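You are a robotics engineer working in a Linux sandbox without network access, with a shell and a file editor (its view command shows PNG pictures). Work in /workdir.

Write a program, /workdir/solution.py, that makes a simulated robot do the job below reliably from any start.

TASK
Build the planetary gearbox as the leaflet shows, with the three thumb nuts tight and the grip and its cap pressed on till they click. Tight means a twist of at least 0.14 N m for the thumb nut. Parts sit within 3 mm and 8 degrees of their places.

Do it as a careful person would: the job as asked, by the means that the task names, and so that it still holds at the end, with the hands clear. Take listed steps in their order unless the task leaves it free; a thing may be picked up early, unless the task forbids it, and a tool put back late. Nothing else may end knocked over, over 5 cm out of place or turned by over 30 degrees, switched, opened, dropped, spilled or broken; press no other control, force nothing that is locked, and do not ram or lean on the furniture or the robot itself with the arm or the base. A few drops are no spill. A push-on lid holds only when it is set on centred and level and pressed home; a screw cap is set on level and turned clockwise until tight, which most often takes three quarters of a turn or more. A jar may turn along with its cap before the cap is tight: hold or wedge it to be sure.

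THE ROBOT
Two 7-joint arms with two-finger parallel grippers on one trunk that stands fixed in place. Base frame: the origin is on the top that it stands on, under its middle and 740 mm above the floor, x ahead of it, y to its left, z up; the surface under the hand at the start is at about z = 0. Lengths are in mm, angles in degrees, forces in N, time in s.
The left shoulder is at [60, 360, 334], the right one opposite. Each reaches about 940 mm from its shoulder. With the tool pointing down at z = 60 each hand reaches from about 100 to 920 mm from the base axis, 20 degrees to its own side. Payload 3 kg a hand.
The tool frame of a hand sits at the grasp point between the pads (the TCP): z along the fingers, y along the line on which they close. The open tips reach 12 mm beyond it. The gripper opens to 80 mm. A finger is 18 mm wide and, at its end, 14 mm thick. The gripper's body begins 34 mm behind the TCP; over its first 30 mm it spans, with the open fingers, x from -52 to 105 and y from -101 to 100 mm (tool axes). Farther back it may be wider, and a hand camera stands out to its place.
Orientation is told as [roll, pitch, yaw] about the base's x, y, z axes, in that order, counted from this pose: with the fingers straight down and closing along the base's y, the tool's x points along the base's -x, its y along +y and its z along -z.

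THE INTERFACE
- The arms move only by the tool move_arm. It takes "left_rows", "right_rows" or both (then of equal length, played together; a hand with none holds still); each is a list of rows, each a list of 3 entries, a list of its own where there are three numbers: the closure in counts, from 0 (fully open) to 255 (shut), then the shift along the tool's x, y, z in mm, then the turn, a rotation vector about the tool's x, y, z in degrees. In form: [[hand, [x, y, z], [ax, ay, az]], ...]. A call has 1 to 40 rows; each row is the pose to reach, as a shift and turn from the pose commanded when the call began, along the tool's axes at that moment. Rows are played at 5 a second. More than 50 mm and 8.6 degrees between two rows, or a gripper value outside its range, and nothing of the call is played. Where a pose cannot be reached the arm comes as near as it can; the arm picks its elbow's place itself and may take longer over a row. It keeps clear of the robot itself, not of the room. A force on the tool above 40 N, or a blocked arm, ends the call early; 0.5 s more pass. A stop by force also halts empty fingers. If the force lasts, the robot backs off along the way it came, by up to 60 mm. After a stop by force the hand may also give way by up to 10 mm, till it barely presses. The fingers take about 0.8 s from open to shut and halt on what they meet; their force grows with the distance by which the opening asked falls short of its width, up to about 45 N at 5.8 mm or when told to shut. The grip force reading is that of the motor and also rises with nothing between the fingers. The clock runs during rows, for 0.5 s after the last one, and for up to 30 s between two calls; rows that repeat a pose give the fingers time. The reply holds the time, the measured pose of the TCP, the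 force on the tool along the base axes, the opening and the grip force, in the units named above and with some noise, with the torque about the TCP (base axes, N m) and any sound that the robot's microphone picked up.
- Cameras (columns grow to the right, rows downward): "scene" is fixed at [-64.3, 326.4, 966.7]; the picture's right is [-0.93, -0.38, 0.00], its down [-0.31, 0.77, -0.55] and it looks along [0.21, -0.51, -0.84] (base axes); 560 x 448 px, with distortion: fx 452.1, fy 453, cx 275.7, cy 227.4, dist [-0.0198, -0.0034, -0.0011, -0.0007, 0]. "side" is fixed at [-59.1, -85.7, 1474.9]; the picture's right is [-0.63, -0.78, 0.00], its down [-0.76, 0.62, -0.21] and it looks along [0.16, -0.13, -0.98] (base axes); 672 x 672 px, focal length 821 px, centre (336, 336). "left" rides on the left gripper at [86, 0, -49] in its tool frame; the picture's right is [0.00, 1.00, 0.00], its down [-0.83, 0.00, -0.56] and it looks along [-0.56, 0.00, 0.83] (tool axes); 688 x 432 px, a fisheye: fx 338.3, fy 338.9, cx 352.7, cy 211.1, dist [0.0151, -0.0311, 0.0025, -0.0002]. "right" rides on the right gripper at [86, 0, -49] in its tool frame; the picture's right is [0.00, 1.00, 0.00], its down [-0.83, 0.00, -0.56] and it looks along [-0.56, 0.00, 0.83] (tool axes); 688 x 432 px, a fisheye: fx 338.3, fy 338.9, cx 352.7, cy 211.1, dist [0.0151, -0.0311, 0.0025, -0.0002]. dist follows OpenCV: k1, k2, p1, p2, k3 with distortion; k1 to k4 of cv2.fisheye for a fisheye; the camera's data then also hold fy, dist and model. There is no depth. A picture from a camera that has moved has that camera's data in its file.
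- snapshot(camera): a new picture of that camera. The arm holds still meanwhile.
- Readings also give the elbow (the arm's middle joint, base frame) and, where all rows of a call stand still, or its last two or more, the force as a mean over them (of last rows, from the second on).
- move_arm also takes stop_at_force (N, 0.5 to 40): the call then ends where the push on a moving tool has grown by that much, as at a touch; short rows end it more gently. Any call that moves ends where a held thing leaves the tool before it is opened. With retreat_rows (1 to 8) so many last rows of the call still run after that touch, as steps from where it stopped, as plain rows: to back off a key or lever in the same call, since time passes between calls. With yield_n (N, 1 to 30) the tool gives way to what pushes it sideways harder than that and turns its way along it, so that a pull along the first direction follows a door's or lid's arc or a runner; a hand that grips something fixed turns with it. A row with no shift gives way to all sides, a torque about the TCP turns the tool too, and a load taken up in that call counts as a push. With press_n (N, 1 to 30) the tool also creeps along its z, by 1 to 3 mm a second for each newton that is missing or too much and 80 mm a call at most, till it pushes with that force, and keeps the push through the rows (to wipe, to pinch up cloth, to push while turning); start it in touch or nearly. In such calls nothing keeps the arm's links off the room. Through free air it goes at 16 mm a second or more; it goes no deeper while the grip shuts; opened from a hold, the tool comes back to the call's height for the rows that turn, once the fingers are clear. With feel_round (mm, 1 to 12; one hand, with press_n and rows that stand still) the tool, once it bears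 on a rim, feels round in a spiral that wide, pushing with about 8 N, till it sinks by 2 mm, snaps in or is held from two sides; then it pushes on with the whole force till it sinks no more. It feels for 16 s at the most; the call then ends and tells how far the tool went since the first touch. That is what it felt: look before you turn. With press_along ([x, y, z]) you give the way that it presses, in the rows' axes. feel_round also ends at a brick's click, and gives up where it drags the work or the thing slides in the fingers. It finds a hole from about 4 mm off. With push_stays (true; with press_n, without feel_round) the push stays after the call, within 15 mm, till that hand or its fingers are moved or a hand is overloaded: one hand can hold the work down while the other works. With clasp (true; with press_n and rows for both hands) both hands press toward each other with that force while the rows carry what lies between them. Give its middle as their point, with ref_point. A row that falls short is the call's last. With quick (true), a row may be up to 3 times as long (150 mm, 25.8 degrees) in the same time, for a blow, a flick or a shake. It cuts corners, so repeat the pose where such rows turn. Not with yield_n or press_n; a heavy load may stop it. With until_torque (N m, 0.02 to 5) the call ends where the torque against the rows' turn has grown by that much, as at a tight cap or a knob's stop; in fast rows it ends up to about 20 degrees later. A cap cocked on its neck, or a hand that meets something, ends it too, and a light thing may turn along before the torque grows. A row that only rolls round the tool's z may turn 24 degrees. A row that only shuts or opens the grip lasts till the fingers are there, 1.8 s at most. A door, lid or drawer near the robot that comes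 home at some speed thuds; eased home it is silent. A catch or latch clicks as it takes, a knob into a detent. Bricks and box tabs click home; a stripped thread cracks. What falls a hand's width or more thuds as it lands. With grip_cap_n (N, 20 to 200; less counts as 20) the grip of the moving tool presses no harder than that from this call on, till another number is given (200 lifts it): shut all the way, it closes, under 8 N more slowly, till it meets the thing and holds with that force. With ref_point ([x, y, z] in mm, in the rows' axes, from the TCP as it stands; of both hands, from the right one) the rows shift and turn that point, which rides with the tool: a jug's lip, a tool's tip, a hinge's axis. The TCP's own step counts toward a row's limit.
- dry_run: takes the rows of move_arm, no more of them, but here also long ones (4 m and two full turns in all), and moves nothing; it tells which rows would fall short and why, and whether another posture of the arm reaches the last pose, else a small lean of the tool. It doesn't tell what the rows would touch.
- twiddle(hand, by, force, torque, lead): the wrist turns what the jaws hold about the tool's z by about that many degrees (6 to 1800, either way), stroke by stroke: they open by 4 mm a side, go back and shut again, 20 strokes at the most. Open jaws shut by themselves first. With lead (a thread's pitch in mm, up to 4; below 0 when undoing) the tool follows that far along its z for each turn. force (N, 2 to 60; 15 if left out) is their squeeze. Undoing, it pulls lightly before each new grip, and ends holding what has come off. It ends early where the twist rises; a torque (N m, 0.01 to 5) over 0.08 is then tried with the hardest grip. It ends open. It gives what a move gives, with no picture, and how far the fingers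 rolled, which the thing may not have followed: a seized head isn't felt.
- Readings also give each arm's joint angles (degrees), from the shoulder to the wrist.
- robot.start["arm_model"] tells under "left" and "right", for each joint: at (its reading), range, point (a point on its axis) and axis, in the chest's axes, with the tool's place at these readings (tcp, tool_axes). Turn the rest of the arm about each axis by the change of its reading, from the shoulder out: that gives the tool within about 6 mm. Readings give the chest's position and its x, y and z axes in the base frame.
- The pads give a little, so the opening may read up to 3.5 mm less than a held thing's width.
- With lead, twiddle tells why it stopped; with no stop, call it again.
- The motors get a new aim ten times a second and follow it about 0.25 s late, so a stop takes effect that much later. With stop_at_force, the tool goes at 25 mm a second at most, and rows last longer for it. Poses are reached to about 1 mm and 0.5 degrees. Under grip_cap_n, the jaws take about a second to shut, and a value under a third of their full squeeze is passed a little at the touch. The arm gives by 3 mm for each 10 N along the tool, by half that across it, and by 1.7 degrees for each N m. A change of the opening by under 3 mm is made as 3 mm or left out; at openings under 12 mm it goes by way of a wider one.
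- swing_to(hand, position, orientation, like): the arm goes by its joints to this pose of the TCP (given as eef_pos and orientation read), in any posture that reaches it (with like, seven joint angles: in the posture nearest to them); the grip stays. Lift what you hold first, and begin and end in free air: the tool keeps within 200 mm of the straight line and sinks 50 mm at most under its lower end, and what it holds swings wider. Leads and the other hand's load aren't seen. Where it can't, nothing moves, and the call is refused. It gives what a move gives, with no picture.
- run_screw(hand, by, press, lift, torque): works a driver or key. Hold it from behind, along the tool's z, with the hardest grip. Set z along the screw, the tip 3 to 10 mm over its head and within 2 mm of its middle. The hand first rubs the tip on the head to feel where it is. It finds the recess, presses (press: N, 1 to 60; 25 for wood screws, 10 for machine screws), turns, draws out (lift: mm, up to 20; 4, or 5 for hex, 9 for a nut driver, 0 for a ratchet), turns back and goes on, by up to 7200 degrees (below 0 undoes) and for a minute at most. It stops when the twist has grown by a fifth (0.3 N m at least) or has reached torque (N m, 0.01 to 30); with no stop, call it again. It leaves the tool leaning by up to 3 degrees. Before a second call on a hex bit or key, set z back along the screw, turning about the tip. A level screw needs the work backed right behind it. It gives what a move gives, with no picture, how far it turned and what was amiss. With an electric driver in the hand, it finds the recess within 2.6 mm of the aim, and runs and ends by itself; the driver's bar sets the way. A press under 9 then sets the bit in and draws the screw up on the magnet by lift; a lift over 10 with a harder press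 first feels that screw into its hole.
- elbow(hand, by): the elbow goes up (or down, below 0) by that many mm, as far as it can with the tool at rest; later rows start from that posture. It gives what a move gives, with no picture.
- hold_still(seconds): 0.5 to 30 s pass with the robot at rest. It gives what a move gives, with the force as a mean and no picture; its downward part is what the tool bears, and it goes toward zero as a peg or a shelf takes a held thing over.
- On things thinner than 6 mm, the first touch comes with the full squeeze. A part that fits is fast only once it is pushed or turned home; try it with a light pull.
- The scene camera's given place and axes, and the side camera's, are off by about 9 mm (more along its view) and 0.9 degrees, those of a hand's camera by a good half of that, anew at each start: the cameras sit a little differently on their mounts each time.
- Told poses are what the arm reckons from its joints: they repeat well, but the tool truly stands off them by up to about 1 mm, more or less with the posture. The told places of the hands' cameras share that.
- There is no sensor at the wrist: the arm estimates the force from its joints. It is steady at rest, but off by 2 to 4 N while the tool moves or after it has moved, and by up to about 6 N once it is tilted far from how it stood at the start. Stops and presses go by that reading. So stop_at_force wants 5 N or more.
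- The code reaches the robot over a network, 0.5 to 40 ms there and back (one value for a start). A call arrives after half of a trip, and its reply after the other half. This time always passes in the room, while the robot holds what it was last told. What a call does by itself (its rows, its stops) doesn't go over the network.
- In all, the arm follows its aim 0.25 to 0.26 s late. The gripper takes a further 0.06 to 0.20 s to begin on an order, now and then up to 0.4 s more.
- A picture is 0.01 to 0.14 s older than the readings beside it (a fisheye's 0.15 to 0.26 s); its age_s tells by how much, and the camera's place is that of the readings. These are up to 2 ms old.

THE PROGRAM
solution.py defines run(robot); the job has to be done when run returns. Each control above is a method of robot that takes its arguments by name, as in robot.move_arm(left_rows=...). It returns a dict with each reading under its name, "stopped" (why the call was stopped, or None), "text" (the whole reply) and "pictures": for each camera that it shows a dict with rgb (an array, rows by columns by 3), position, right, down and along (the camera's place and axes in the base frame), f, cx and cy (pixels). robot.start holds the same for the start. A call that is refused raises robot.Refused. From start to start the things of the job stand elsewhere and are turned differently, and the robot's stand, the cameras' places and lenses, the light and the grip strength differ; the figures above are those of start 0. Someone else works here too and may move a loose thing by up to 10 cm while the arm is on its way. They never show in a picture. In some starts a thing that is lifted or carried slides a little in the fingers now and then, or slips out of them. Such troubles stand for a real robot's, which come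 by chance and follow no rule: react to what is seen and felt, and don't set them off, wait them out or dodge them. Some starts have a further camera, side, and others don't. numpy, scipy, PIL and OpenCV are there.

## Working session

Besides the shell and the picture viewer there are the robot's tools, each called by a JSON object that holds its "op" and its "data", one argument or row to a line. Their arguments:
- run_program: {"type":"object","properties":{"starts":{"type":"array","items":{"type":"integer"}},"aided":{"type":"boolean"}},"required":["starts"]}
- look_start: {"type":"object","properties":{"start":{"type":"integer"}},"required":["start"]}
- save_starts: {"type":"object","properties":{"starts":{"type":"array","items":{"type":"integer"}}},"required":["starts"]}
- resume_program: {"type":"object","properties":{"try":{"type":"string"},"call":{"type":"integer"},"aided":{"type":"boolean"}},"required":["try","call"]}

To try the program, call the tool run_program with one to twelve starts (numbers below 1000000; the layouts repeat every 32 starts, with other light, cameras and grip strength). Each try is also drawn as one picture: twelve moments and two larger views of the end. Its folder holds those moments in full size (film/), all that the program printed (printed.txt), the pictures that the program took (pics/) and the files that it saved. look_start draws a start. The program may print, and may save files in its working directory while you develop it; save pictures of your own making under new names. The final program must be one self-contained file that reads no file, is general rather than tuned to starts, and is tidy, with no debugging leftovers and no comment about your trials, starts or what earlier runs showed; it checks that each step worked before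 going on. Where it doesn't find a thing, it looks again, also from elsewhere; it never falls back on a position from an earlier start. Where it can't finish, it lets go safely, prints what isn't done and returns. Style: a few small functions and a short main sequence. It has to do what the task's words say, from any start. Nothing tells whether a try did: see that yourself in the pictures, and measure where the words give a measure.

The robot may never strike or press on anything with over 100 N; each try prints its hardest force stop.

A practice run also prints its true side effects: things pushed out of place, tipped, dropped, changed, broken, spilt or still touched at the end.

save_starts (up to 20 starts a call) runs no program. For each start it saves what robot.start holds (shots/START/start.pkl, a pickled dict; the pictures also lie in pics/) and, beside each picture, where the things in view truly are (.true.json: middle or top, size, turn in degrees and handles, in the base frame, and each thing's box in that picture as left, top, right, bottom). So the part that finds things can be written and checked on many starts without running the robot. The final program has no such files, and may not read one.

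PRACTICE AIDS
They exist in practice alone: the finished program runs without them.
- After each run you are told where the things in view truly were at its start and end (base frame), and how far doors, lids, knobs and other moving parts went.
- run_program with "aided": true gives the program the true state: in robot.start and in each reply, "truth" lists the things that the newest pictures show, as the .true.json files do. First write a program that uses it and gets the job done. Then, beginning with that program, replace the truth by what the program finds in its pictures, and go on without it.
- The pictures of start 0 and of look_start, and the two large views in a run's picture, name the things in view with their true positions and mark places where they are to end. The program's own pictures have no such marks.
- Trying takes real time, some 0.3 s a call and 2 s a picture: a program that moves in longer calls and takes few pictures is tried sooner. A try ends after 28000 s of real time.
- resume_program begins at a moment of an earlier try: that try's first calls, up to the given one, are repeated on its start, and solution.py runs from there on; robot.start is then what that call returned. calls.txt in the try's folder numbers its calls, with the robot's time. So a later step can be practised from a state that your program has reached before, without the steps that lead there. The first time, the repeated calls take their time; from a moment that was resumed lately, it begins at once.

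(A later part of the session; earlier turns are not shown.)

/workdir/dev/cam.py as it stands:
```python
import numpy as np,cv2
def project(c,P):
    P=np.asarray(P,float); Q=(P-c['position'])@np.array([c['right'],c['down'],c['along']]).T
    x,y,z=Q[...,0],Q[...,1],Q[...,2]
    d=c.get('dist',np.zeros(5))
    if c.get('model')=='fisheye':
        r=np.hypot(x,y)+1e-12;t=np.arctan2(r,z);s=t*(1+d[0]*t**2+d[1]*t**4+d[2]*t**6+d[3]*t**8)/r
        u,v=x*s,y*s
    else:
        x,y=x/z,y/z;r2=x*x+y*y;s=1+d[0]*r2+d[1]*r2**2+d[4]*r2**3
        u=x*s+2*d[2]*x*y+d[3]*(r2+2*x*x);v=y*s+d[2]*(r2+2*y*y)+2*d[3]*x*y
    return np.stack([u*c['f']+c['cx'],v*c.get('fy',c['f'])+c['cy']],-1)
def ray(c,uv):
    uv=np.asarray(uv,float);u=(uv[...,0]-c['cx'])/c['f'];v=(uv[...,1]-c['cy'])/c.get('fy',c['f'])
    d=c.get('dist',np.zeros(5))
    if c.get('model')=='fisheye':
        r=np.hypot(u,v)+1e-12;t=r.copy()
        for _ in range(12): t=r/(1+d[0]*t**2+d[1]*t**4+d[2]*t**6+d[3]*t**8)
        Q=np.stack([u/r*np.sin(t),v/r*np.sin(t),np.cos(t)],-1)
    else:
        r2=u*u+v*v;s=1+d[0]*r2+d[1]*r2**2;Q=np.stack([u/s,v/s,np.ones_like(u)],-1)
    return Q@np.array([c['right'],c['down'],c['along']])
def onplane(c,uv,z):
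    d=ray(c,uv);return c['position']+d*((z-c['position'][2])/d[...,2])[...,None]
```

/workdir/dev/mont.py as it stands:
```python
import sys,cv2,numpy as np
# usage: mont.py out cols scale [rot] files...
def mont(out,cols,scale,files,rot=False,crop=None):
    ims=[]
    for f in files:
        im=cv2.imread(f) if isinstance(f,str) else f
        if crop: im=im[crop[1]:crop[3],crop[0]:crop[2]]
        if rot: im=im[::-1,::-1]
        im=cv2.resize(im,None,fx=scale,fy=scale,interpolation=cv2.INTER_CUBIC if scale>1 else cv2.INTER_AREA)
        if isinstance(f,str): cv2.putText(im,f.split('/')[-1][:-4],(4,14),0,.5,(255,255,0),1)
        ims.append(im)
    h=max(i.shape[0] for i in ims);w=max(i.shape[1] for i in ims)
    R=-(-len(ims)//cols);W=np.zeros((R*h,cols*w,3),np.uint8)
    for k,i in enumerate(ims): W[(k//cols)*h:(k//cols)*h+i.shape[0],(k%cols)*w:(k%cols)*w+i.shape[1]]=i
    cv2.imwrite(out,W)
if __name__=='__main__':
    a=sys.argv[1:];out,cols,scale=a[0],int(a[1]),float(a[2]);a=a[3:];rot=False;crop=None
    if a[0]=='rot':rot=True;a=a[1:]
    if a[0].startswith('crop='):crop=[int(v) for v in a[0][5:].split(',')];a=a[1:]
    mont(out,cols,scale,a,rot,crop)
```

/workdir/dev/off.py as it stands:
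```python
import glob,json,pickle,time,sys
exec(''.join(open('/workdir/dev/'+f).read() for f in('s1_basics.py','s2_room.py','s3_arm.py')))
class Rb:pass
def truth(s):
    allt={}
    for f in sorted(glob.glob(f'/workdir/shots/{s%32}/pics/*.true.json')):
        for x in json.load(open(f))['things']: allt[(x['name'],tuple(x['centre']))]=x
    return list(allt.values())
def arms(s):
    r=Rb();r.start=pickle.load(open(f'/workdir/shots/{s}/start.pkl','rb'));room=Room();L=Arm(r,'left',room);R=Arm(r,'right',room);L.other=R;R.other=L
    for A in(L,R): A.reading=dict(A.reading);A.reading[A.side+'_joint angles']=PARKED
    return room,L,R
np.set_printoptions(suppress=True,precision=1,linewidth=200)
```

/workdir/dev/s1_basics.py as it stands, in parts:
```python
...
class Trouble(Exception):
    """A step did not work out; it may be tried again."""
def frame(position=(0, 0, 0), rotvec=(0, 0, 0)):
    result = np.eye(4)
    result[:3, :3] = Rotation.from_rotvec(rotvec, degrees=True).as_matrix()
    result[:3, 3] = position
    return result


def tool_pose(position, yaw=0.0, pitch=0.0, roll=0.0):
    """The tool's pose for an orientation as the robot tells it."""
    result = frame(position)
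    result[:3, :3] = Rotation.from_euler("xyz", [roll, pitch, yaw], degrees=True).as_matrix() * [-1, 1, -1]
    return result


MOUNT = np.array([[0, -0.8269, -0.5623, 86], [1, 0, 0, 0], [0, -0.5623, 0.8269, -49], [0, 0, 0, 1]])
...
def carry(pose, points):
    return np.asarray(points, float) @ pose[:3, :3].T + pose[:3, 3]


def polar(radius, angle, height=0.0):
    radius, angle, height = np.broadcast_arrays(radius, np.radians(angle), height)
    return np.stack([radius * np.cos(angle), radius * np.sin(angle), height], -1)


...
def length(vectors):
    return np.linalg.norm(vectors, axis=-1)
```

View /tmp/m1.png

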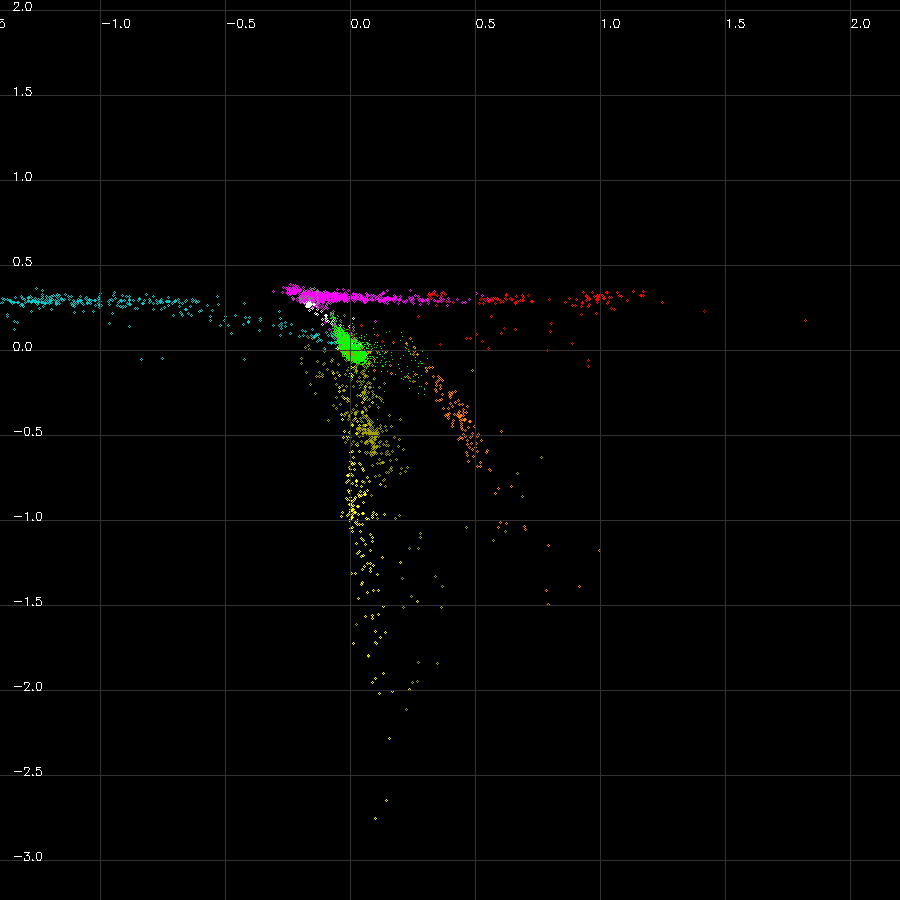

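```bash
cd /workdir/dev; cat > s4_sight.py <<'E'
# ---------------------------------------------------------------- pictures

def ramp(values, none, full):
    return np.clip((values - none) / (full - none), 0, 1)


HUES = {  # how much a pixel looks like each colour, from its redness, blueness and brightness against the wood's
    "teal": lambda red, blue, light: ramp(red, -0.25, -0.75),
    "red": lambda red, blue, light: ramp(red, 0.0, 0.5) * ramp(blue, 0.0, 0.15),
    "seal": lambda red, blue, light: ramp(red, -0.14, 0.16) * ramp(blue, 0.1, 0.2),
    "yellow": lambda red, blue, light: ramp(blue, -0.1, -0.45) * ramp(red + 0.25 * blue, 0.2, 0.1),
    "orange": lambda red, blue, light: ramp(red, 0.1, 0.35) * ramp(blue, 0.15, 0.0),
    "white": lambda red, blue, light: ramp(blue, 0.06, 0.2) * ramp(abs(red + 0.14), 0.25, 0.15) * ramp(light, 0.4, 0.55),
    "black": lambda red, blue, light: ramp(blue, 0.04, 0.2) * ramp(abs(red + 0.14), 0.3, 0.2) * ramp(light, 0.75, 0.55),
}


class View:
    """A picture from a hand camera, with the tool's pose and the camera's mount."""

    def __init__(self, picture, tool, mount, opening):
        self.tool, self.mount = tool, mount
        self.focus = np.array([picture["f"], picture["fy"]])
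        self.centre = np.array([picture["cx"], picture["cy"]])
        self.lens = np.r_[picture["dist"][::-1], 1]
        self.rgb = cv2.GaussianBlur(picture["rgb"].astype(np.float32), (0, 0), 0.7) + 4
        green = self.rgb[..., 1]
        red, blue = np.log(self.rgb[..., 0] / green), np.log(self.rgb[..., 2] / green)
        wood = (abs(red - 0.24) < 0.16) & (abs(blue + 0.42) < 0.25) & (green > 50)
        wood = ndimage.binary_erosion(wood, iterations=3)
        if wood.sum() < 500:
            raise Trouble("the picture does not show the table")
        self.tones = red - np.median(red[wood]), blue - np.median(blue[wood]), green / np.median(green[wood])
        self.hues = {}
        rows, columns = np.indices(green.shape)
        in_lens = np.hypot(columns - self.centre[0], rows - self.centre[1]) < 1.02 * self.focus[0]
        self.clear = (in_lens * (1 - self.cover(hand_solids(opening), tool))).astype(np.float32)

    def hue(self, name):
        if name not in self.hues:
            self.hues[name] = HUES[name](*self.tones).astype(np.float32)
        return self.hues[name]

    @property
    def eye(self):
        return carry(self.tool, self.mount[:3, 3])

    def project(self, points):
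        local = carry(np.linalg.inv(self.tool @ self.mount), points)
        aside = length(local[..., :2]) + 1e-9
        angle = np.minimum(np.arctan2(aside, local[..., 2]), 1.5)
        return local[..., :2] * (angle * np.polyval(self.lens, angle ** 2) / aside)[..., None] * self.focus + self.centre

    def cover(self, solids, pose):
        """The pixels that these convex solids fill."""
        image = np.zeros(self.rgb.shape[:2], np.uint8)
        for solid in solids:
            corners = np.round(16 * self.project(carry(pose, solid)) ).astype(np.int32)
            cv2.fillConvexPoly(image, cv2.convexHull(corners), 1, shift=4)
        return image


def pick(image, pixels):
    """An image's values at these places (column, row); zero outside it."""
    places = pixels.reshape(-1, pixels.shape[-2], 2).astype(np.float32)
    return cv2.remap(image, places, None, cv2.INTER_LINEAR).reshape(pixels.shape[:-1] + image.shape[2:])


def block(x, y, z):
    return np.array(np.meshgrid(x, y, z), float).reshape(3, -1).T


def hand_solids(opening):
    """The fingers and the gripper's body as its camera sees them."""
    half = opening / 2
    knee = block((-11, 11), (half + 11, half + 27), [-27])
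    finger = [block((-10, 10), (half - 1, half + 15), (-11, 12)), np.vstack([block((-10, 10), (half + 2, half + 15), [-9]), knee]),
              np.vstack([knee, block((-13, 13), (half + 5, half + 30), [-38])])]
    return finger + [solid * [1, -1, 1] for solid in finger] + [block((-20, 20), (y, y + 25), (-60, -34)) for y in range(-100, 100, 25)]
E
cat > vis.py <<'E'
exec(open('/workdir/dev/off.py').read()); exec(open('/workdir/dev/s4_sight.py').read())
from mont import mont
def calmount(side):
    x=pickle.load(open(f'/workdir/dev/cal23_{side}.pkl','rb'))[0]; return MOUNT@frame(x[:3],x[3:])
def mkview(l,mount=None,bycam=False):
    s=l['cam'];c=l['pic']
    if bycam:
        C=frame(c['position']);C[:3,:3]=Rotation.from_matrix(np.array([c['right'],c['down'],c['along']]).T).as_matrix();T=C@np.linalg.inv(MOUNT)
    else: T=tool_pose(l['read'][s+'_eef_pos'],*l['read'][s+'_orientation'][::-1])
    return View(c,T,MOUNT if mount is None else mount,l['read'].get(s+'_grip_width',80))
def bgr(v,g=.8): return (255*np.clip((v.rgb[...,::-1]-4)/255,0,1)**g).astype('u1').copy()
E
python3 - <<'E'
exec(open('vis.py').read())
L=pickle.load(open('../runs/006_start23/log.pkl','rb'));M=pickle.load(open('../runs/009_start37/log.pkl','rb'));K=pickle.load(open('../runs/005_start23/log.pkl','rb'))
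ims=[]
for l,m in ((L[9],calmount('left')),(L[12],calmount('left')),(L[1],calmount('right')),(M[1],None),(M[4],None),(K[56],calmount('left'))):
    v=mkview(l,m);im=bgr(v);cs,_=cv2.findContours((v.clear>.5).astype('u1'),cv2.RETR_LIST,cv2.CHAIN_APPROX_NONE);cv2.drawContours(im,cs,-1,(0,255,0));ims.append(im)
mont('/tmp/m1.png',2,1,ims)
E
```

```text
Traceback (most recent call last):
  File "<stdin>", line 5, in <module>
  File "<string>", line 9, in mkview
KeyError: 'left_eef_pos'
```

View /tmp/m1.png

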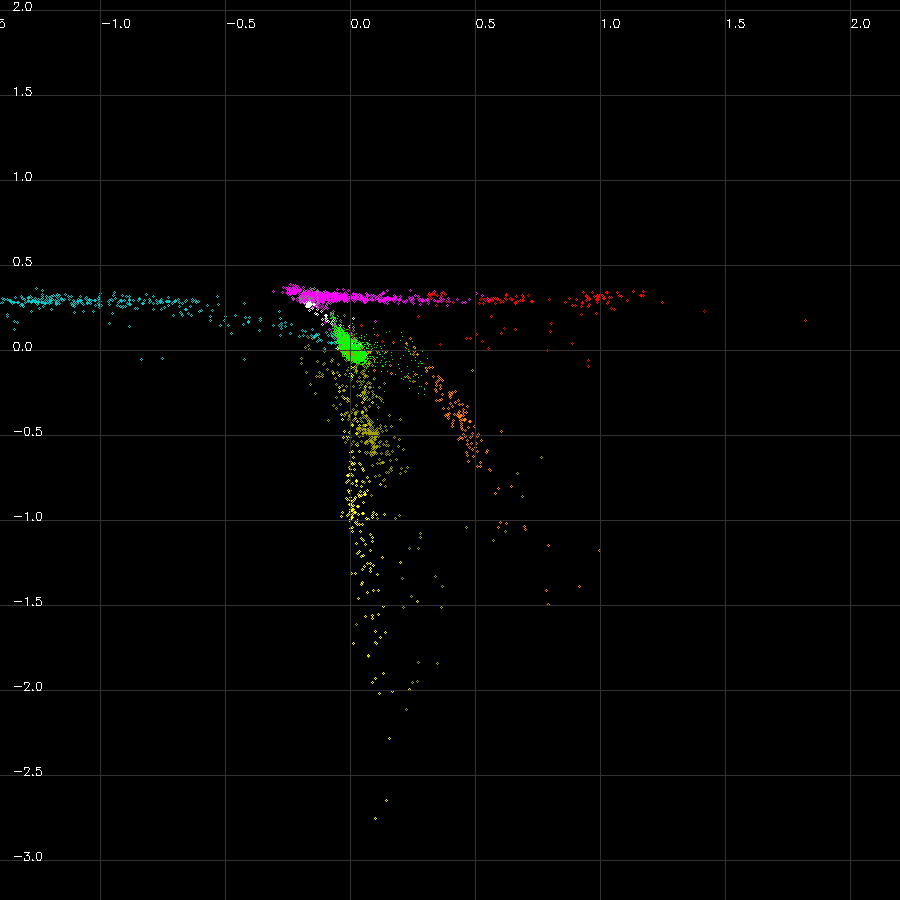

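```bash
cd /workdir/dev; sed -i "s/    if bycam:/    if bycam or s+'_eef_pos' not in l['read']:/" vis.py
python3 - <<'E'
exec(open('vis.py').read())
L=pickle.load(open('../runs/006_start23/log.pkl','rb'));M=pickle.load(open('../runs/009_start37/log.pkl','rb'));K=pickle.load(open('../runs/005_start23/log.pkl','rb'))
ims=[]
for l,m in ((L[9],calmount('left')),(L[12],calmount('left')),(L[1],calmount('right')),(M[1],None),(M[4],None),(L[24],calmount('left'))):
    v=mkview(l,m);im=bgr(v);cs,_=cv2.findContours((v.clear>.5).astype('u1'),cv2.RETR_LIST,cv2.CHAIN_APPROX_NONE);cv2.drawContours(im,cs,-1,(0,255,0));ims.append(im)
mont('/tmp/m1.png',2,1,ims)
E
```

```text
(no output)
```

View /tmp/m1.png

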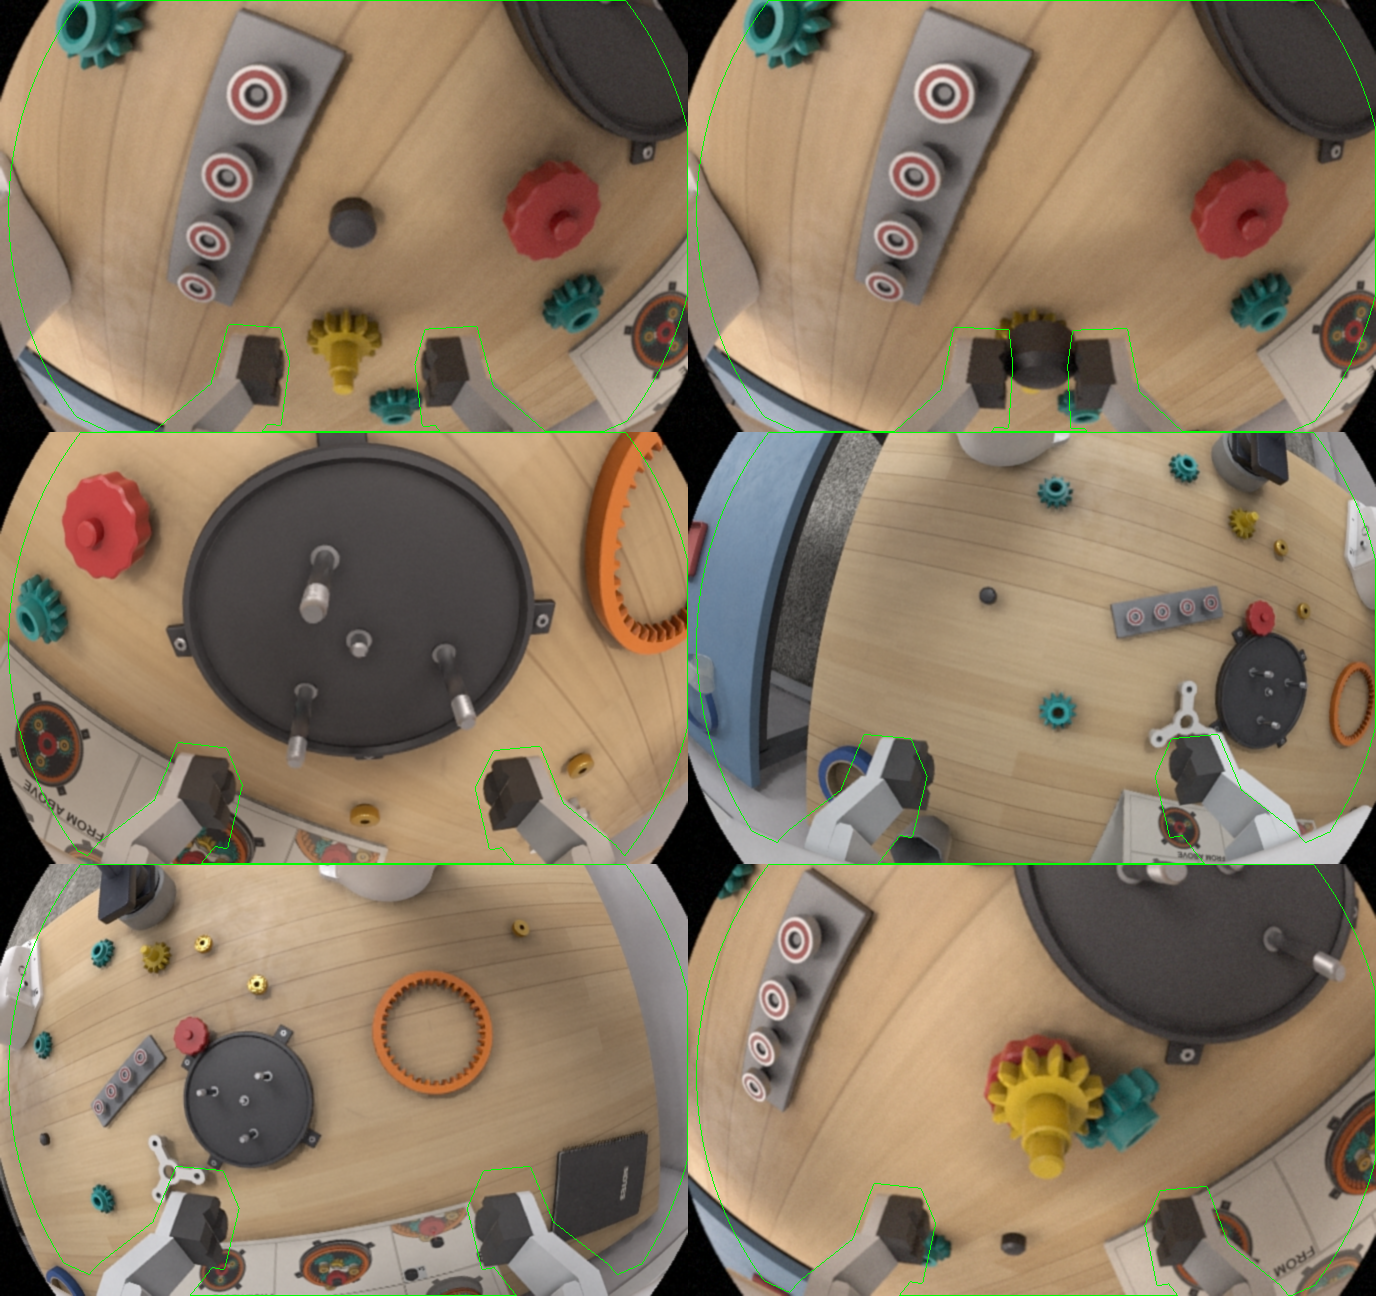

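```bash
cd /workdir/dev; cat >> s4_sight.py <<'E'


def outline(view, solids, pose):
    """Points on the silhouette of convex solids, in their own frame, and the way out of it in the picture."""
    points, normals = [], []
    for solid in solids:
        corners = view.project(carry(pose, solid))
        order = cv2.convexHull(corners.astype(np.float32), returnPoints=False)[:, 0]
        sides = corners[np.roll(order, -1)] - corners[order]
        ends = np.r_[0, np.cumsum(length(sides))]
        side, share = np.divmod(np.interp(np.arange(1, ends[-1], 2), ends, np.arange(len(ends))), 1)
        side = side.astype(int)
        points.append(solid[order[side]] * (1 - share[:, None]) + solid[np.roll(order, -1)[side]] * share[:, None])
        normals.append(sides[side, ::-1] * [1, -1] / length(sides[side])[:, None])
    points, normals = np.vstack(points), np.vstack(normals)
    beyond = view.project(carry(pose, points))[:, None] + normals[:, None] * [[2], [3.5]]
    outer = pick(view.cover(solids, pose).astype(np.float32), beyond).max(1) < 0.6
    return points[outer], normals[outer]


def find_edges(view, hue, pixels, normals, reach):
    """How far along each normal the hue ends, and how sharply; None for sharpness where a finger is in the way."""
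    steps = np.arange(-reach - 2, reach + 2.1, 0.5)
    probes = pixels[:, None] + steps[:, None] * normals[:, None]
    likeness, colour = pick(view.hue(hue), probes), pick(view.rgb, probes)
    fall = ramp(likeness[:, :-8] - likeness[:, 8:], 0.1, 0.6)
    slope = length(colour[:, 3:-5] - colour[:, 5:-3]) * fall * (1 - 0.5 * (steps[4:-4] / reach) ** 2)
    best = slope.argmax(1)
    weights = (slope * (abs(np.arange(slope.shape[1]) - best[:, None]) < 3)) ** 3 + 1e-12
    seen = pick(view.clear, pixels[:, None] + normals[:, None] * [[-2], [2]]).min(1) > 0.9
    return weights @ steps[4:-4] / weights.sum(1), fall[np.arange(len(best)), best], seen
E
cat > shapefit.py <<'E'
exec(open('/workdir/dev/vis.py').read())
np.set_printoptions(precision=2)
def drum(*levels,at=(0,0,0)): return np.vstack([polar(r,np.arange(0,360,10),z) for r,z in levels])+at
def around(solid,n): return [carry(frame(rotvec=(0,0,360*k/n)),solid) for k in range(n)]
def tooth(*sections): # radius, half width, top of the flanks, top of the ridge
    return np.array([p for r,w,z0,z1,z2,z3 in sections for p in([r,0,z0],[r,w,z1],[r,-w,z1],[r,w,z2],[r,-w,z2],[r,0,z3])])
def shapefit(views,hue,make,p0,pose0,out,fixed=(),reaches=(6,4,3,2,2,2)):
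    p=np.r_[pose0,p0].astype(float);prior=p.copy();W=np.full(len(p),.3);W[:4]=.01
    for k in fixed: W[k]=100
    def world(p): return [carry(frame(p[:3],(0,0,p[3])),s) for s in make(*p[4:])]
    for reach in reaches:
        S=world(p);V=np.vstack(S);obs=[]
        tagged=[np.c_[s,np.zeros((len(s),0))] for s in S]
        J=[(np.vstack(world(p+.01*e))-V)/.01 for e in np.eye(len(p))]
        A=[];b=[];dr=[]
        for v in views:
            pts,nrm=outline(v,S,np.eye(4))
            # barycentric: nearest segment between two vertices of one solid
            Jp=np.zeros((len(pts),3,len(p)));bestd=np.full(len(pts),1e9);o=0
            for s in S:
                order=cv2.convexHull(v.project(s).astype('f4'),returnPoints=False)[:,0];a=s[order];c=s[np.roll(order,-1)]
                t=np.clip(((pts[:,None]-a)*(c-a)).sum(-1)/(((c-a)**2).sum(-1)+1e-12),0,1);d=length(a+t[...,None]*(c-a)-pts[:,None]);k=d.argmin(1);dk=d.min(1);u=dk<bestd
                tt=t[np.arange(len(pts)),k][u,None,None];JJ=np.stack(J,-1)
                Jp[u]=JJ[o+order[k[u]]]*(1-tt)+JJ[o+np.roll(order,-1)[k[u]]]*tt;bestd[u]=dk[u];o+=len(s)
            px=v.project(pts);off,st,seen=find_edges(v,hue,px,nrm,reach);g=(st>.5)&seen
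            G=np.stack([((v.project(pts+.01*e)-px)*nrm).sum(1)/.01 for e in np.eye(3)],1)
            A.append(np.einsum('na,nap->np',G,Jp)[g]);b.append(off[g]);dr.append((px,px+off[:,None]*nrm,g))
        per=[(len(x),round(float(np.median(x)),2),round(float(np.median(abs(x))),2)) for x in b]
        A=np.vstack(A);b=np.concatenate(b)
        r=least_squares(lambda d:np.r_[A@d-b,(p+d-prior)*W],np.zeros(len(p)),loss='soft_l1',f_scale=.5);p=p+r.x
    print(hue,p[:4],p[4:],per)
    ims=[]
    for v,(px,ed,g) in zip(views,dr):
        c=px.mean(0).astype(int);h=int(max(np.ptp(px,axis=0))/2)+8;k=300/(2*h)
        M=np.array([[k,0,150-k*c[0]],[0,k,150-k*c[1]]]);im=cv2.warpAffine(bgr(v),M,(300,300),flags=cv2.INTER_CUBIC)
        for q,e,ok in zip(px,ed,g):
            cv2.circle(im,tuple((M@[*q,1]).round().astype(int)),0,(255,0,0) if ok else (255,255,255),-1)
            if ok: cv2.circle(im,tuple((M@[*e,1]).round().astype(int)),0,(0,255,0),-1)
        ims.append(im)
    out+=ims; return p
E
cat > t1.py <<'E'
exec(open('shapefit.py').read())
K=pickle.load(open('../runs/005_start23/log.pkl','rb'));m=calmount('right')
for t in truth(23): print(t['name'],t['centre'],t['yaw'])
V=lambda idx:[mkview(K[i],m) for i in idx]
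out=[]
def gear(rr,h,w0,r1,w1,r2,w2,c0,c1): return [drum((rr,0),(rr,h))]+around(tooth((16,w0,0,c0,h-c1,h),(r1,w1,0,c0,h-c1,h),(r2,w2,c0*.9,c0,h-c1,h-c1*.9)),12)
for ph in (0,):
  sun=[t for t in truth(23) if t['name']=='sun gear'][0]
  shapefit(V(range(12,18)),'yellow',lambda *a:gear(*a[:9])+[drum((a[9],15),(a[9],a[10])),drum((a[11],30),(a[11],a[12]),(a[11]-1,45))],[16.5,15,2.8,20.5,2.6,24,.7,1,3,9,35,6,44],[*sun['centre'][:2],0,sun['yaw']],out,fixed=[2])
  pl=[t for t in truth(23) if t['name']=='planet gear']
  v=V(range(18,24));pl=min(pl,key=lambda t:length(v[0].project(np.array(t['centre']))-[352,211]))
  shapefit(v,'teal',lambda *a:gear(*a[:9])+[drum((a[9],15),(a[9],a[10]))],[16.5,15,2.8,20.5,2.6,23.5,.7,1,3,13,24],[*pl['centre'][:2],0,pl['yaw']],out,fixed=[2])
  t=[t for t in truth(23) if t['name']=='hand grip'][0]
  shapefit(V(range(24,30)),'red',lambda r0,r1,w,z0,z1,rs,rp,h:[drum((r0,z0),(r0,z1)),drum((rs,0),(rs,z0)),drum((rp,z1),(rp,h))]+around(np.vstack([block([r0-2],(-2.6*w,2.6*w),(z0,z1)),block([r1],(-w,w),(z0,z1))]),12),[22,23.5,2,15,28,10,6,35],[*t['centre'][:2],0,t['yaw']],out,fixed=[2])
  t=[t for t in truth(23) if t['name']=='centre cap'][0]
  shapefit(V(range(6,12)),'black',lambda r,z,r2,h:[drum((r,0),(r,z),(r2,h))],[11,12,9,15],[*t['centre'][:2],0,0],out,fixed=[2,3])
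mont('/tmp/m1.png',6,1,out)
E
python3 t1.py
```

```text
skate bearing [231.0, -149.0, 19.0] -87.0
skate bearing [234.0, -185.0, 19.0] -87.0
skate bearing [236.0, -221.0, 19.0] -87.0
skate bearing [238.0, -257.0, 19.0] -87.0
sun gear [334.0, -269.0, 23.0] 57.0
planet gear [425.0, -339.0, 12.0] -56.0
planet gear [144.0, -151.0, 12.0] -130.0
planet gear [459.0, -170.0, 12.0] 49.0
ring gear [166.0, 101.0, 8.0] 71.0
three-armed bridge [371.0, 364.0, 13.0] 26.0
thumb nut [474.0, 123.0, 7.0] -44.0
thumb nut [389.0, 257.0, 7.0] -110.0
thumb nut [315.0, 234.0, 7.0] 90.0
hand grip [363.0, -128.0, 18.0] -161.0
centre cap [293.0, -188.0, 8.0] -140.0
gearbox leaflet [624.0, -6.0, 133.0] -89.0
yellow [ 334.16 -268.67   -0.     57.37] [17.09 14.02  3.42 21.46  2.17 23.81  0.7   2.28  2.65  8.95 32.42  5.85 43.62] [(274, -0.03, 0.25), (251, -0.06, 0.24), (233, -0.03, 0.26), (271, 0.04, 0.19), (253, 0.03, 0.24), (236, -0.02, 0.27)]
teal [ 458.87 -169.6     0.     49.13] [16.55 19.8   2.8  19.56  8.59 22.93  6.77  2.38  9.64 12.52 24.22] [(168, -0.01, 0.44), (141, -0.09, 0.33), (208, 0.03, 0.41), (181, 0.05, 0.46), (140, -0.09, 0.34), (208, 0.03, 0.35)]
red [ 362.66 -127.51   -0.   -161.24] [23.07 23.87  2.46 15.77 26.49 10.    6.   35.  ] [(233, -0.48, 0.73), (270, 0.1, 0.34), (235, -0.06, 0.39), (248, -0.12, 0.4), (273, 0.03, 0.32), (266, 0.22, 0.47)]
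black [ 292.66 -188.03    0.     -0.  ] [10.95 10.45  7.56 14.14] [(64, -0.02, 0.32), (82, 0.05, 0.14), (63, -0.0, 0.44), (72, -0.07, 0.39), (82, 0.09, 0.1), (78, -0.11, 0.17)]
```

View /tmp/m1.png

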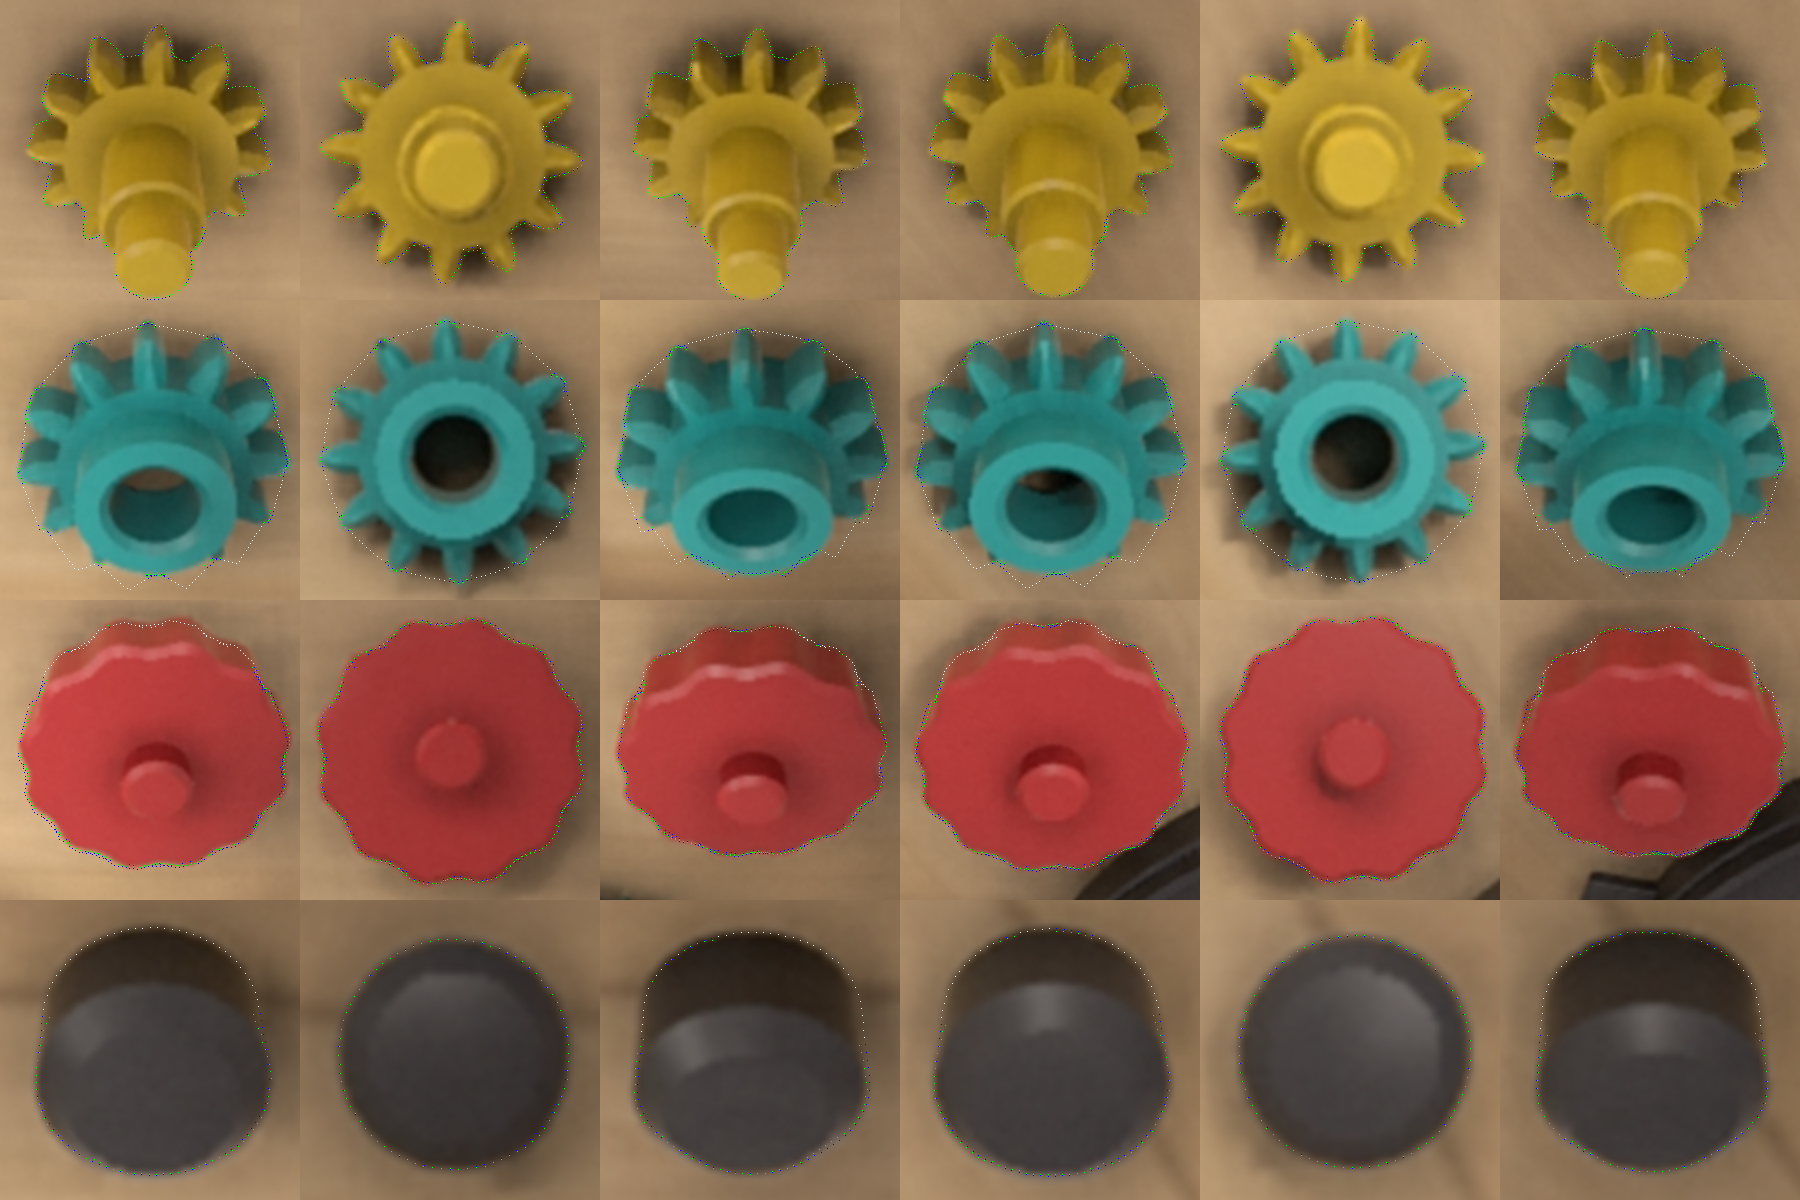

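```bash
cd /workdir/dev; python3 - <<'E'
s=open('s4_sight.py').read()
s=s.replace('''ramp(red, 0.0, 0.5) * ramp(blue, 0.0, 0.15)''','''ramp(red, 0.1, 0.5) * ramp(blue + 0.4 * red, -0.05, 0.1)''')
s=s.replace('''ramp(red, 0.1, 0.35) * ramp(blue, 0.15, 0.0)''','''ramp(red, 0.1, 0.35) * ramp(blue + 0.4 * red, 0.15, 0.0)''')
s=s.replace('''ramp(blue, 0.04, 0.2) * ramp(abs(red + 0.14), 0.3, 0.2) * ramp(light, 0.75, 0.55)''','''ramp(light - np.clip(blue, 0, 0.25), 0.55, 0.3) * ramp(abs(red + 0.05), 0.4, 0.3)''')
open('s4_sight.py','w').write(s)
E
cat > t1.py <<'E'
exec(open('shapefit.py').read())
K=pickle.load(open('../runs/005_start23/log.pkl','rb'));m=calmount('right');ml=calmount('left')
L6=pickle.load(open('../runs/006_start23/log.pkl','rb'));L8=pickle.load(open('../runs/008_start23/log.pkl','rb'))
V=lambda idx:[mkview(K[i],m) for i in idx]
out=[]
def gear(rr,h,w0,r1,w1,r2,w2,c0,c1): return [drum((rr,0),(rr,h))]+around(tooth((16,w0,0,c0,h-c1,h),(r1,w1,0,c0,h-c1,h),(r2,w2,c0*.9,c0,h-c1,h-c1*.9)),12)
shapefit(V(range(18,24)),'teal',lambda *a:gear(*a[:9])+[drum((a[9],15),(a[9],a[10]))],[17,14,3.4,21.4,2.2,23.8,.7,2.3,2.6,12.5,24],[458.9,-169.6,0,49+15],out,fixed=[2])
shapefit(V(range(24,30)),'red',lambda r0,r1,w,z0,z1,rs,rp,h:[drum((r0,z0),(r0,z1)),drum((rs,0),(rs,z0)),drum((rp,z1),(rp,h))]+around(np.vstack([block([r0-2],(-2.6*w,2.6*w),(z0,z1)),block([r1],(-w,w),(z0,z1))]),12),[22,23.5,2,15,28,10,6,35],[363,-128,0,-161],out,fixed=[2])
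shapefit(V(range(6,12)),'black',lambda r,z,r2,h:[drum((r,0),(r,z),(r2,h))],[11,12,9,15],[293,-188,0,0],out,fixed=[2,3])
vs=V(range(30,36))
from cam import onplane
v=vs[1];n,lab,st,ce=cv2.connectedComponentsWithStats((v.hue('yellow')>.5).astype('u1'));print([(s[4],onplane(K[31]['pic'],c,10)) for s,c in zip(st[1:],ce[1:]) if s[4]>200])
mont('/tmp/m1.png',6,1,out)
ims=[bgr(mkview(K[i],m))[40:400,100:600] for i in (30,31,32,33,34,35,42,43,44)]
mont('/tmp/m2.png',3,1,ims)
E
python3 t1.py
```

```text
teal [ 458.82 -169.62   -0.     64.13] [16.96 14.17  3.08 21.18  2.2  23.81  0.72  2.09  3.34 12.91 23.76] [(261, -0.09, 0.34), (269, 0.0, 0.15), (230, 0.02, 0.45), (258, -0.01, 0.32), (268, -0.03, 0.12), (231, 0.02, 0.08)]
red [ 362.68 -127.5    -0.   -161.31] [23.13 23.97  2.43 15.24 26.38 10.    6.   35.  ] [(314, -0.05, 0.7), (268, 0.05, 0.31), (307, -0.05, 0.38), (314, -0.07, 0.35), (261, -0.04, 0.31), (309, 0.14, 0.49)]
black [ 292.6  -188.12   -0.     -0.  ] [10.95 10.56  7.5  14.27] [(106, -0.08, 0.25), (82, 0.07, 0.27), (102, 0.01, 0.37), (106, -0.0, 0.26), (82, 0.09, 0.1), (102, 0.02, 0.19)]
[(np.int32(2580), array([358.34, 209.02,  10.  ])), (np.int32(959), array([470.77, 125.02,  10.  ])), (np.int32(2209), array([389.17, 260.62,  10.  ]))]
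```

View /tmp/m2.png

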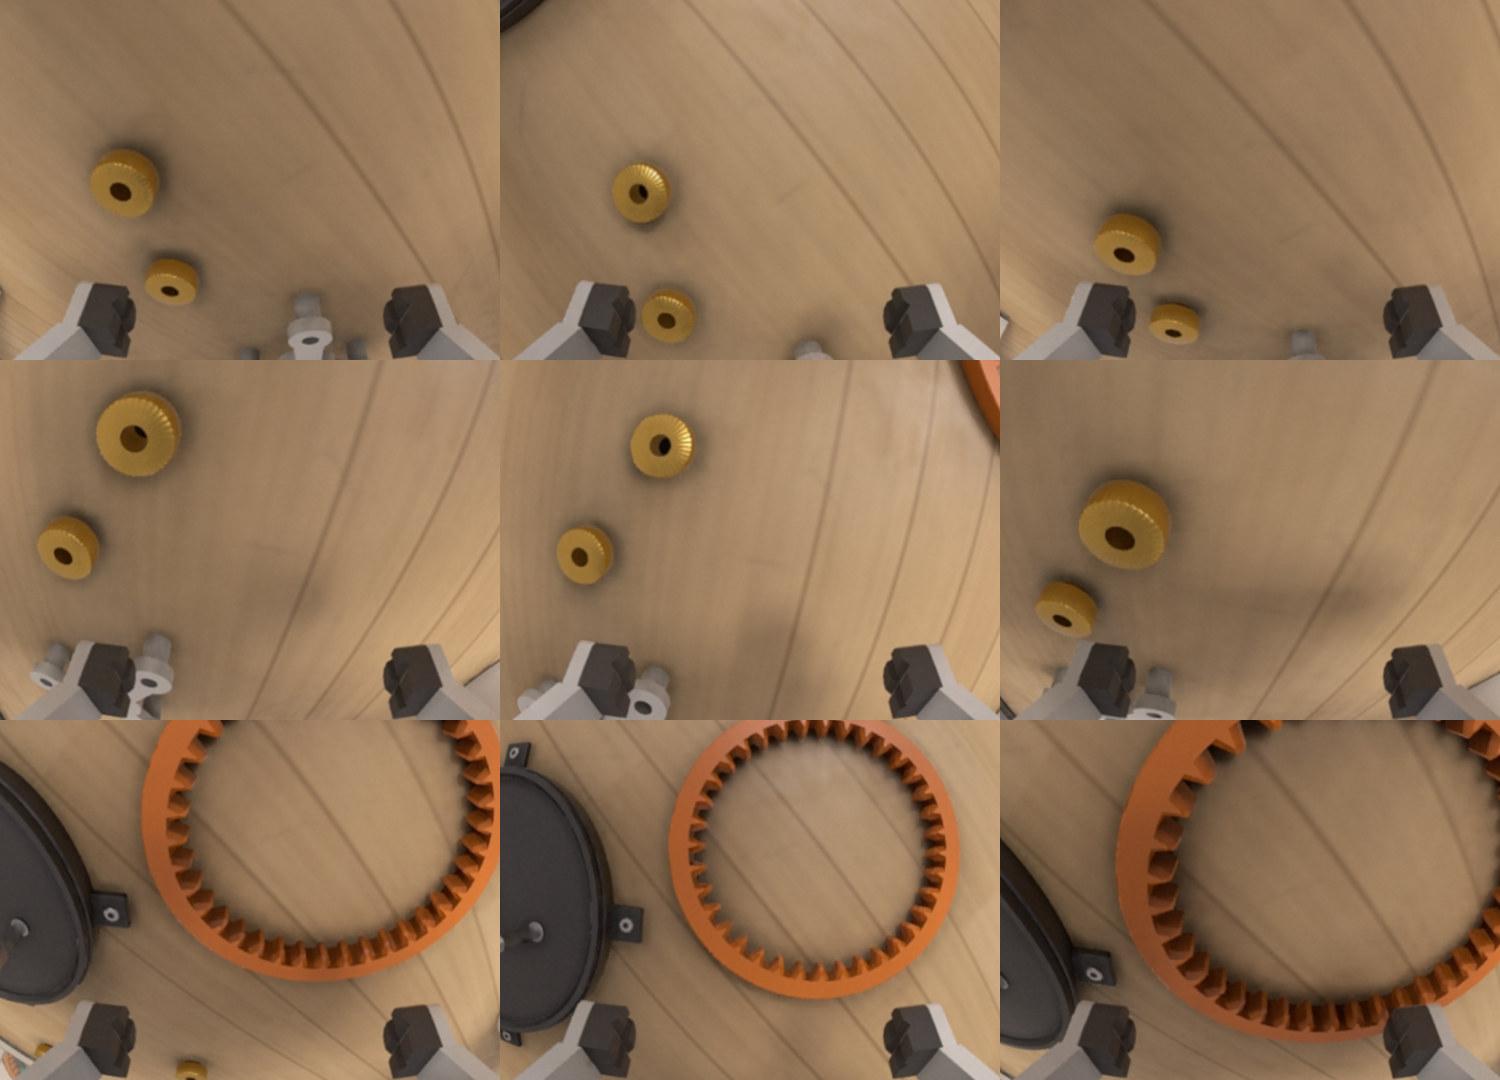

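```bash
cd /workdir/dev; cat > t1.py <<'E'
exec(open('shapefit.py').read())
K=pickle.load(open('../runs/005_start23/log.pkl','rb'));m=calmount('right');ml=calmount('left')
L6=pickle.load(open('../runs/006_start23/log.pkl','rb'));L8=pickle.load(open('../runs/008_start23/log.pkl','rb'))
V=lambda idx:[mkview(K[i],m) for i in idx]
out=[]
shapefit(V(range(30,36)),'yellow',lambda r,z0,z1,r2,h:[drum((r,z0),(r,z1),(r2,h)),drum((7,0),(7,5))],[12.5,5,13,11,14],[358,209,0,0],out,fixed=[2,3],reaches=(10,6,4,2,2,2))
def arc(r0,r1,zs,n=36): return around(np.vstack([polar(r,[-180/n,0,180/n],z) for r in(r0,r1) for z in zs]),n)
for ph in (0,5):
  shapefit(V(range(42,45)),'orange',lambda ro,ri,h,w0,r1,w1,r2,w2,c0,c1:arc(ri,ro,(0,h))+around(tooth((68,w0,0,c0,h-c1,h),(r1,w1,0,c0,h-c1,h),(r2,w2,c0*.9,c0,h-c1,h-c1*.9)),36),[77,67.5,15,3.8,63,2.2,60,1,2.3,2.6],[166,101,0,71+ph],out,fixed=[2])
vs=[mkview(K[i],ml) for i in(75,76,77,78)]+[mkview(L6[i],ml) for i in(34,37)]
def bridge(rh,rb,w,z0,z1,rl): return [drum((rh,z0),(rh,z1))]+sum([around(s,3) for s in(drum((rb,z0),(rb,z1),at=(42,0,0)),drum((rl,0),(rl,z0),at=(42,0,0)),block((0,42),(-w,w),(z0,z1)))],[])
from cam import onplane
v=vs[4];n,lab,st,ce=cv2.connectedComponentsWithStats((v.hue('white')>.5).astype('u1'))
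print(onplane(L6[34]['pic'],np.array([[150+176,150+40],[150+278,150+42],[150+135,150+107]]),26))
pickle.dump(out,open('/tmp/out.pkl','wb'))
mont('/tmp/m1.png',6,1,out)
E
python3 t1.py
```

```text
yellow [358.2  206.77  -0.    -0.  ] [12.28  3.81 13.28 11.   14.  ] [(106, 0.02, 0.41), (93, -0.11, 0.26), (98, -0.07, 0.18), (131, 0.19, 0.33), (101, -0.22, 0.27), (139, 0.07, 0.26)]
orange [164.99 101.09  -0.    70.73] [76.97 66.88 14.52  4.58 63.07  2.6  60.51  1.25  2.45  2.16] [(970, -0.05, 0.15), (918, -0.06, 0.19), (1182, 0.07, 0.21)]
orange [164.99 101.13   0.    75.75] [77.   62.56 14.47  3.8  58.72  3.86 58.52 -3.95  4.83  6.61] [(561, -0.08, 0.12), (505, -0.08, 0.18), (660, 0.13, 0.26)]
[[383.89 358.34  26.  ]
 [365.7  397.22  26.  ]
 [427.3  355.34  26.  ]]
```

```bash
cd /workdir/dev; cat > t2.py <<'E'
exec(open('shapefit.py').read())
K=pickle.load(open('../runs/005_start23/log.pkl','rb'));m=calmount('right');ml=calmount('left')
L6=pickle.load(open('../runs/006_start23/log.pkl','rb'));L8=pickle.load(open('../runs/008_start23/log.pkl','rb'))
V=lambda idx:[mkview(K[i],m) for i in idx]
out=pickle.load(open('/tmp/out.pkl','rb'))[:9]
vs=[mkview(K[i],ml) for i in(75,76,77,78)]+[mkview(L6[i],ml) for i in(34,37)]
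def bridge(rh,rb,w,z0,z1,rl): return [drum((rh,z0),(rh,z1))]+sum([around(s,3) for s in(drum((rb,z0),(rb,z1),at=(42,0,0)),drum((rl,0),(rl,z0),at=(42,0,0)),block((0,42),(-w,w),(z0,z1)))],[])
shapefit(vs,'white',bridge,[16,11,6.5,18,26,6.5],[384.5,358.5,0,-4],out,fixed=[2],reaches=(14,10,6,4,3,2,2,2))
def arc(r0,r1,zs,n=36): return around(np.vstack([polar(r,[-180/n,0,180/n],z) for r in(r0,r1) for z in zs]),n)
shapefit(V(range(0,6)),'seal',lambda a,b:arc(a,b,[22],18),[6,9],[231,-149,0,0],out,fixed=[3])
mont('/tmp/m1.png',6,1,out)
E
python3 t2.py
```

```text
white [376.64 354.15   0.    -4.05] [17.16 11.11  7.36 17.95 25.96  6.62] [(6, -0.37, 0.74), (2, 1.99, 1.99), (4, 0.2, 1.52), (0, nan, nan), (403, -0.01, 0.19), (370, 0.01, 0.17)]
seal [ 231.29 -148.48   -0.14    0.  ] [6.14 9.12] [(132, 0.01, 0.13), (116, -0.03, 0.34), (120, -0.02, 0.27), (133, 0.02, 0.13), (116, -0.03, 0.1), (118, 0.01, 0.21)]
numpy/_core/fromnumeric.py:3860: RuntimeWarning: Mean of empty slice.
  return _methods._mean(a, axis=axis, dtype=dtype,
numpy/_core/_methods.py:144: RuntimeWarning: invalid value encountered in scalar divide
  ret = ret.dtype.type(ret / rcount)
```

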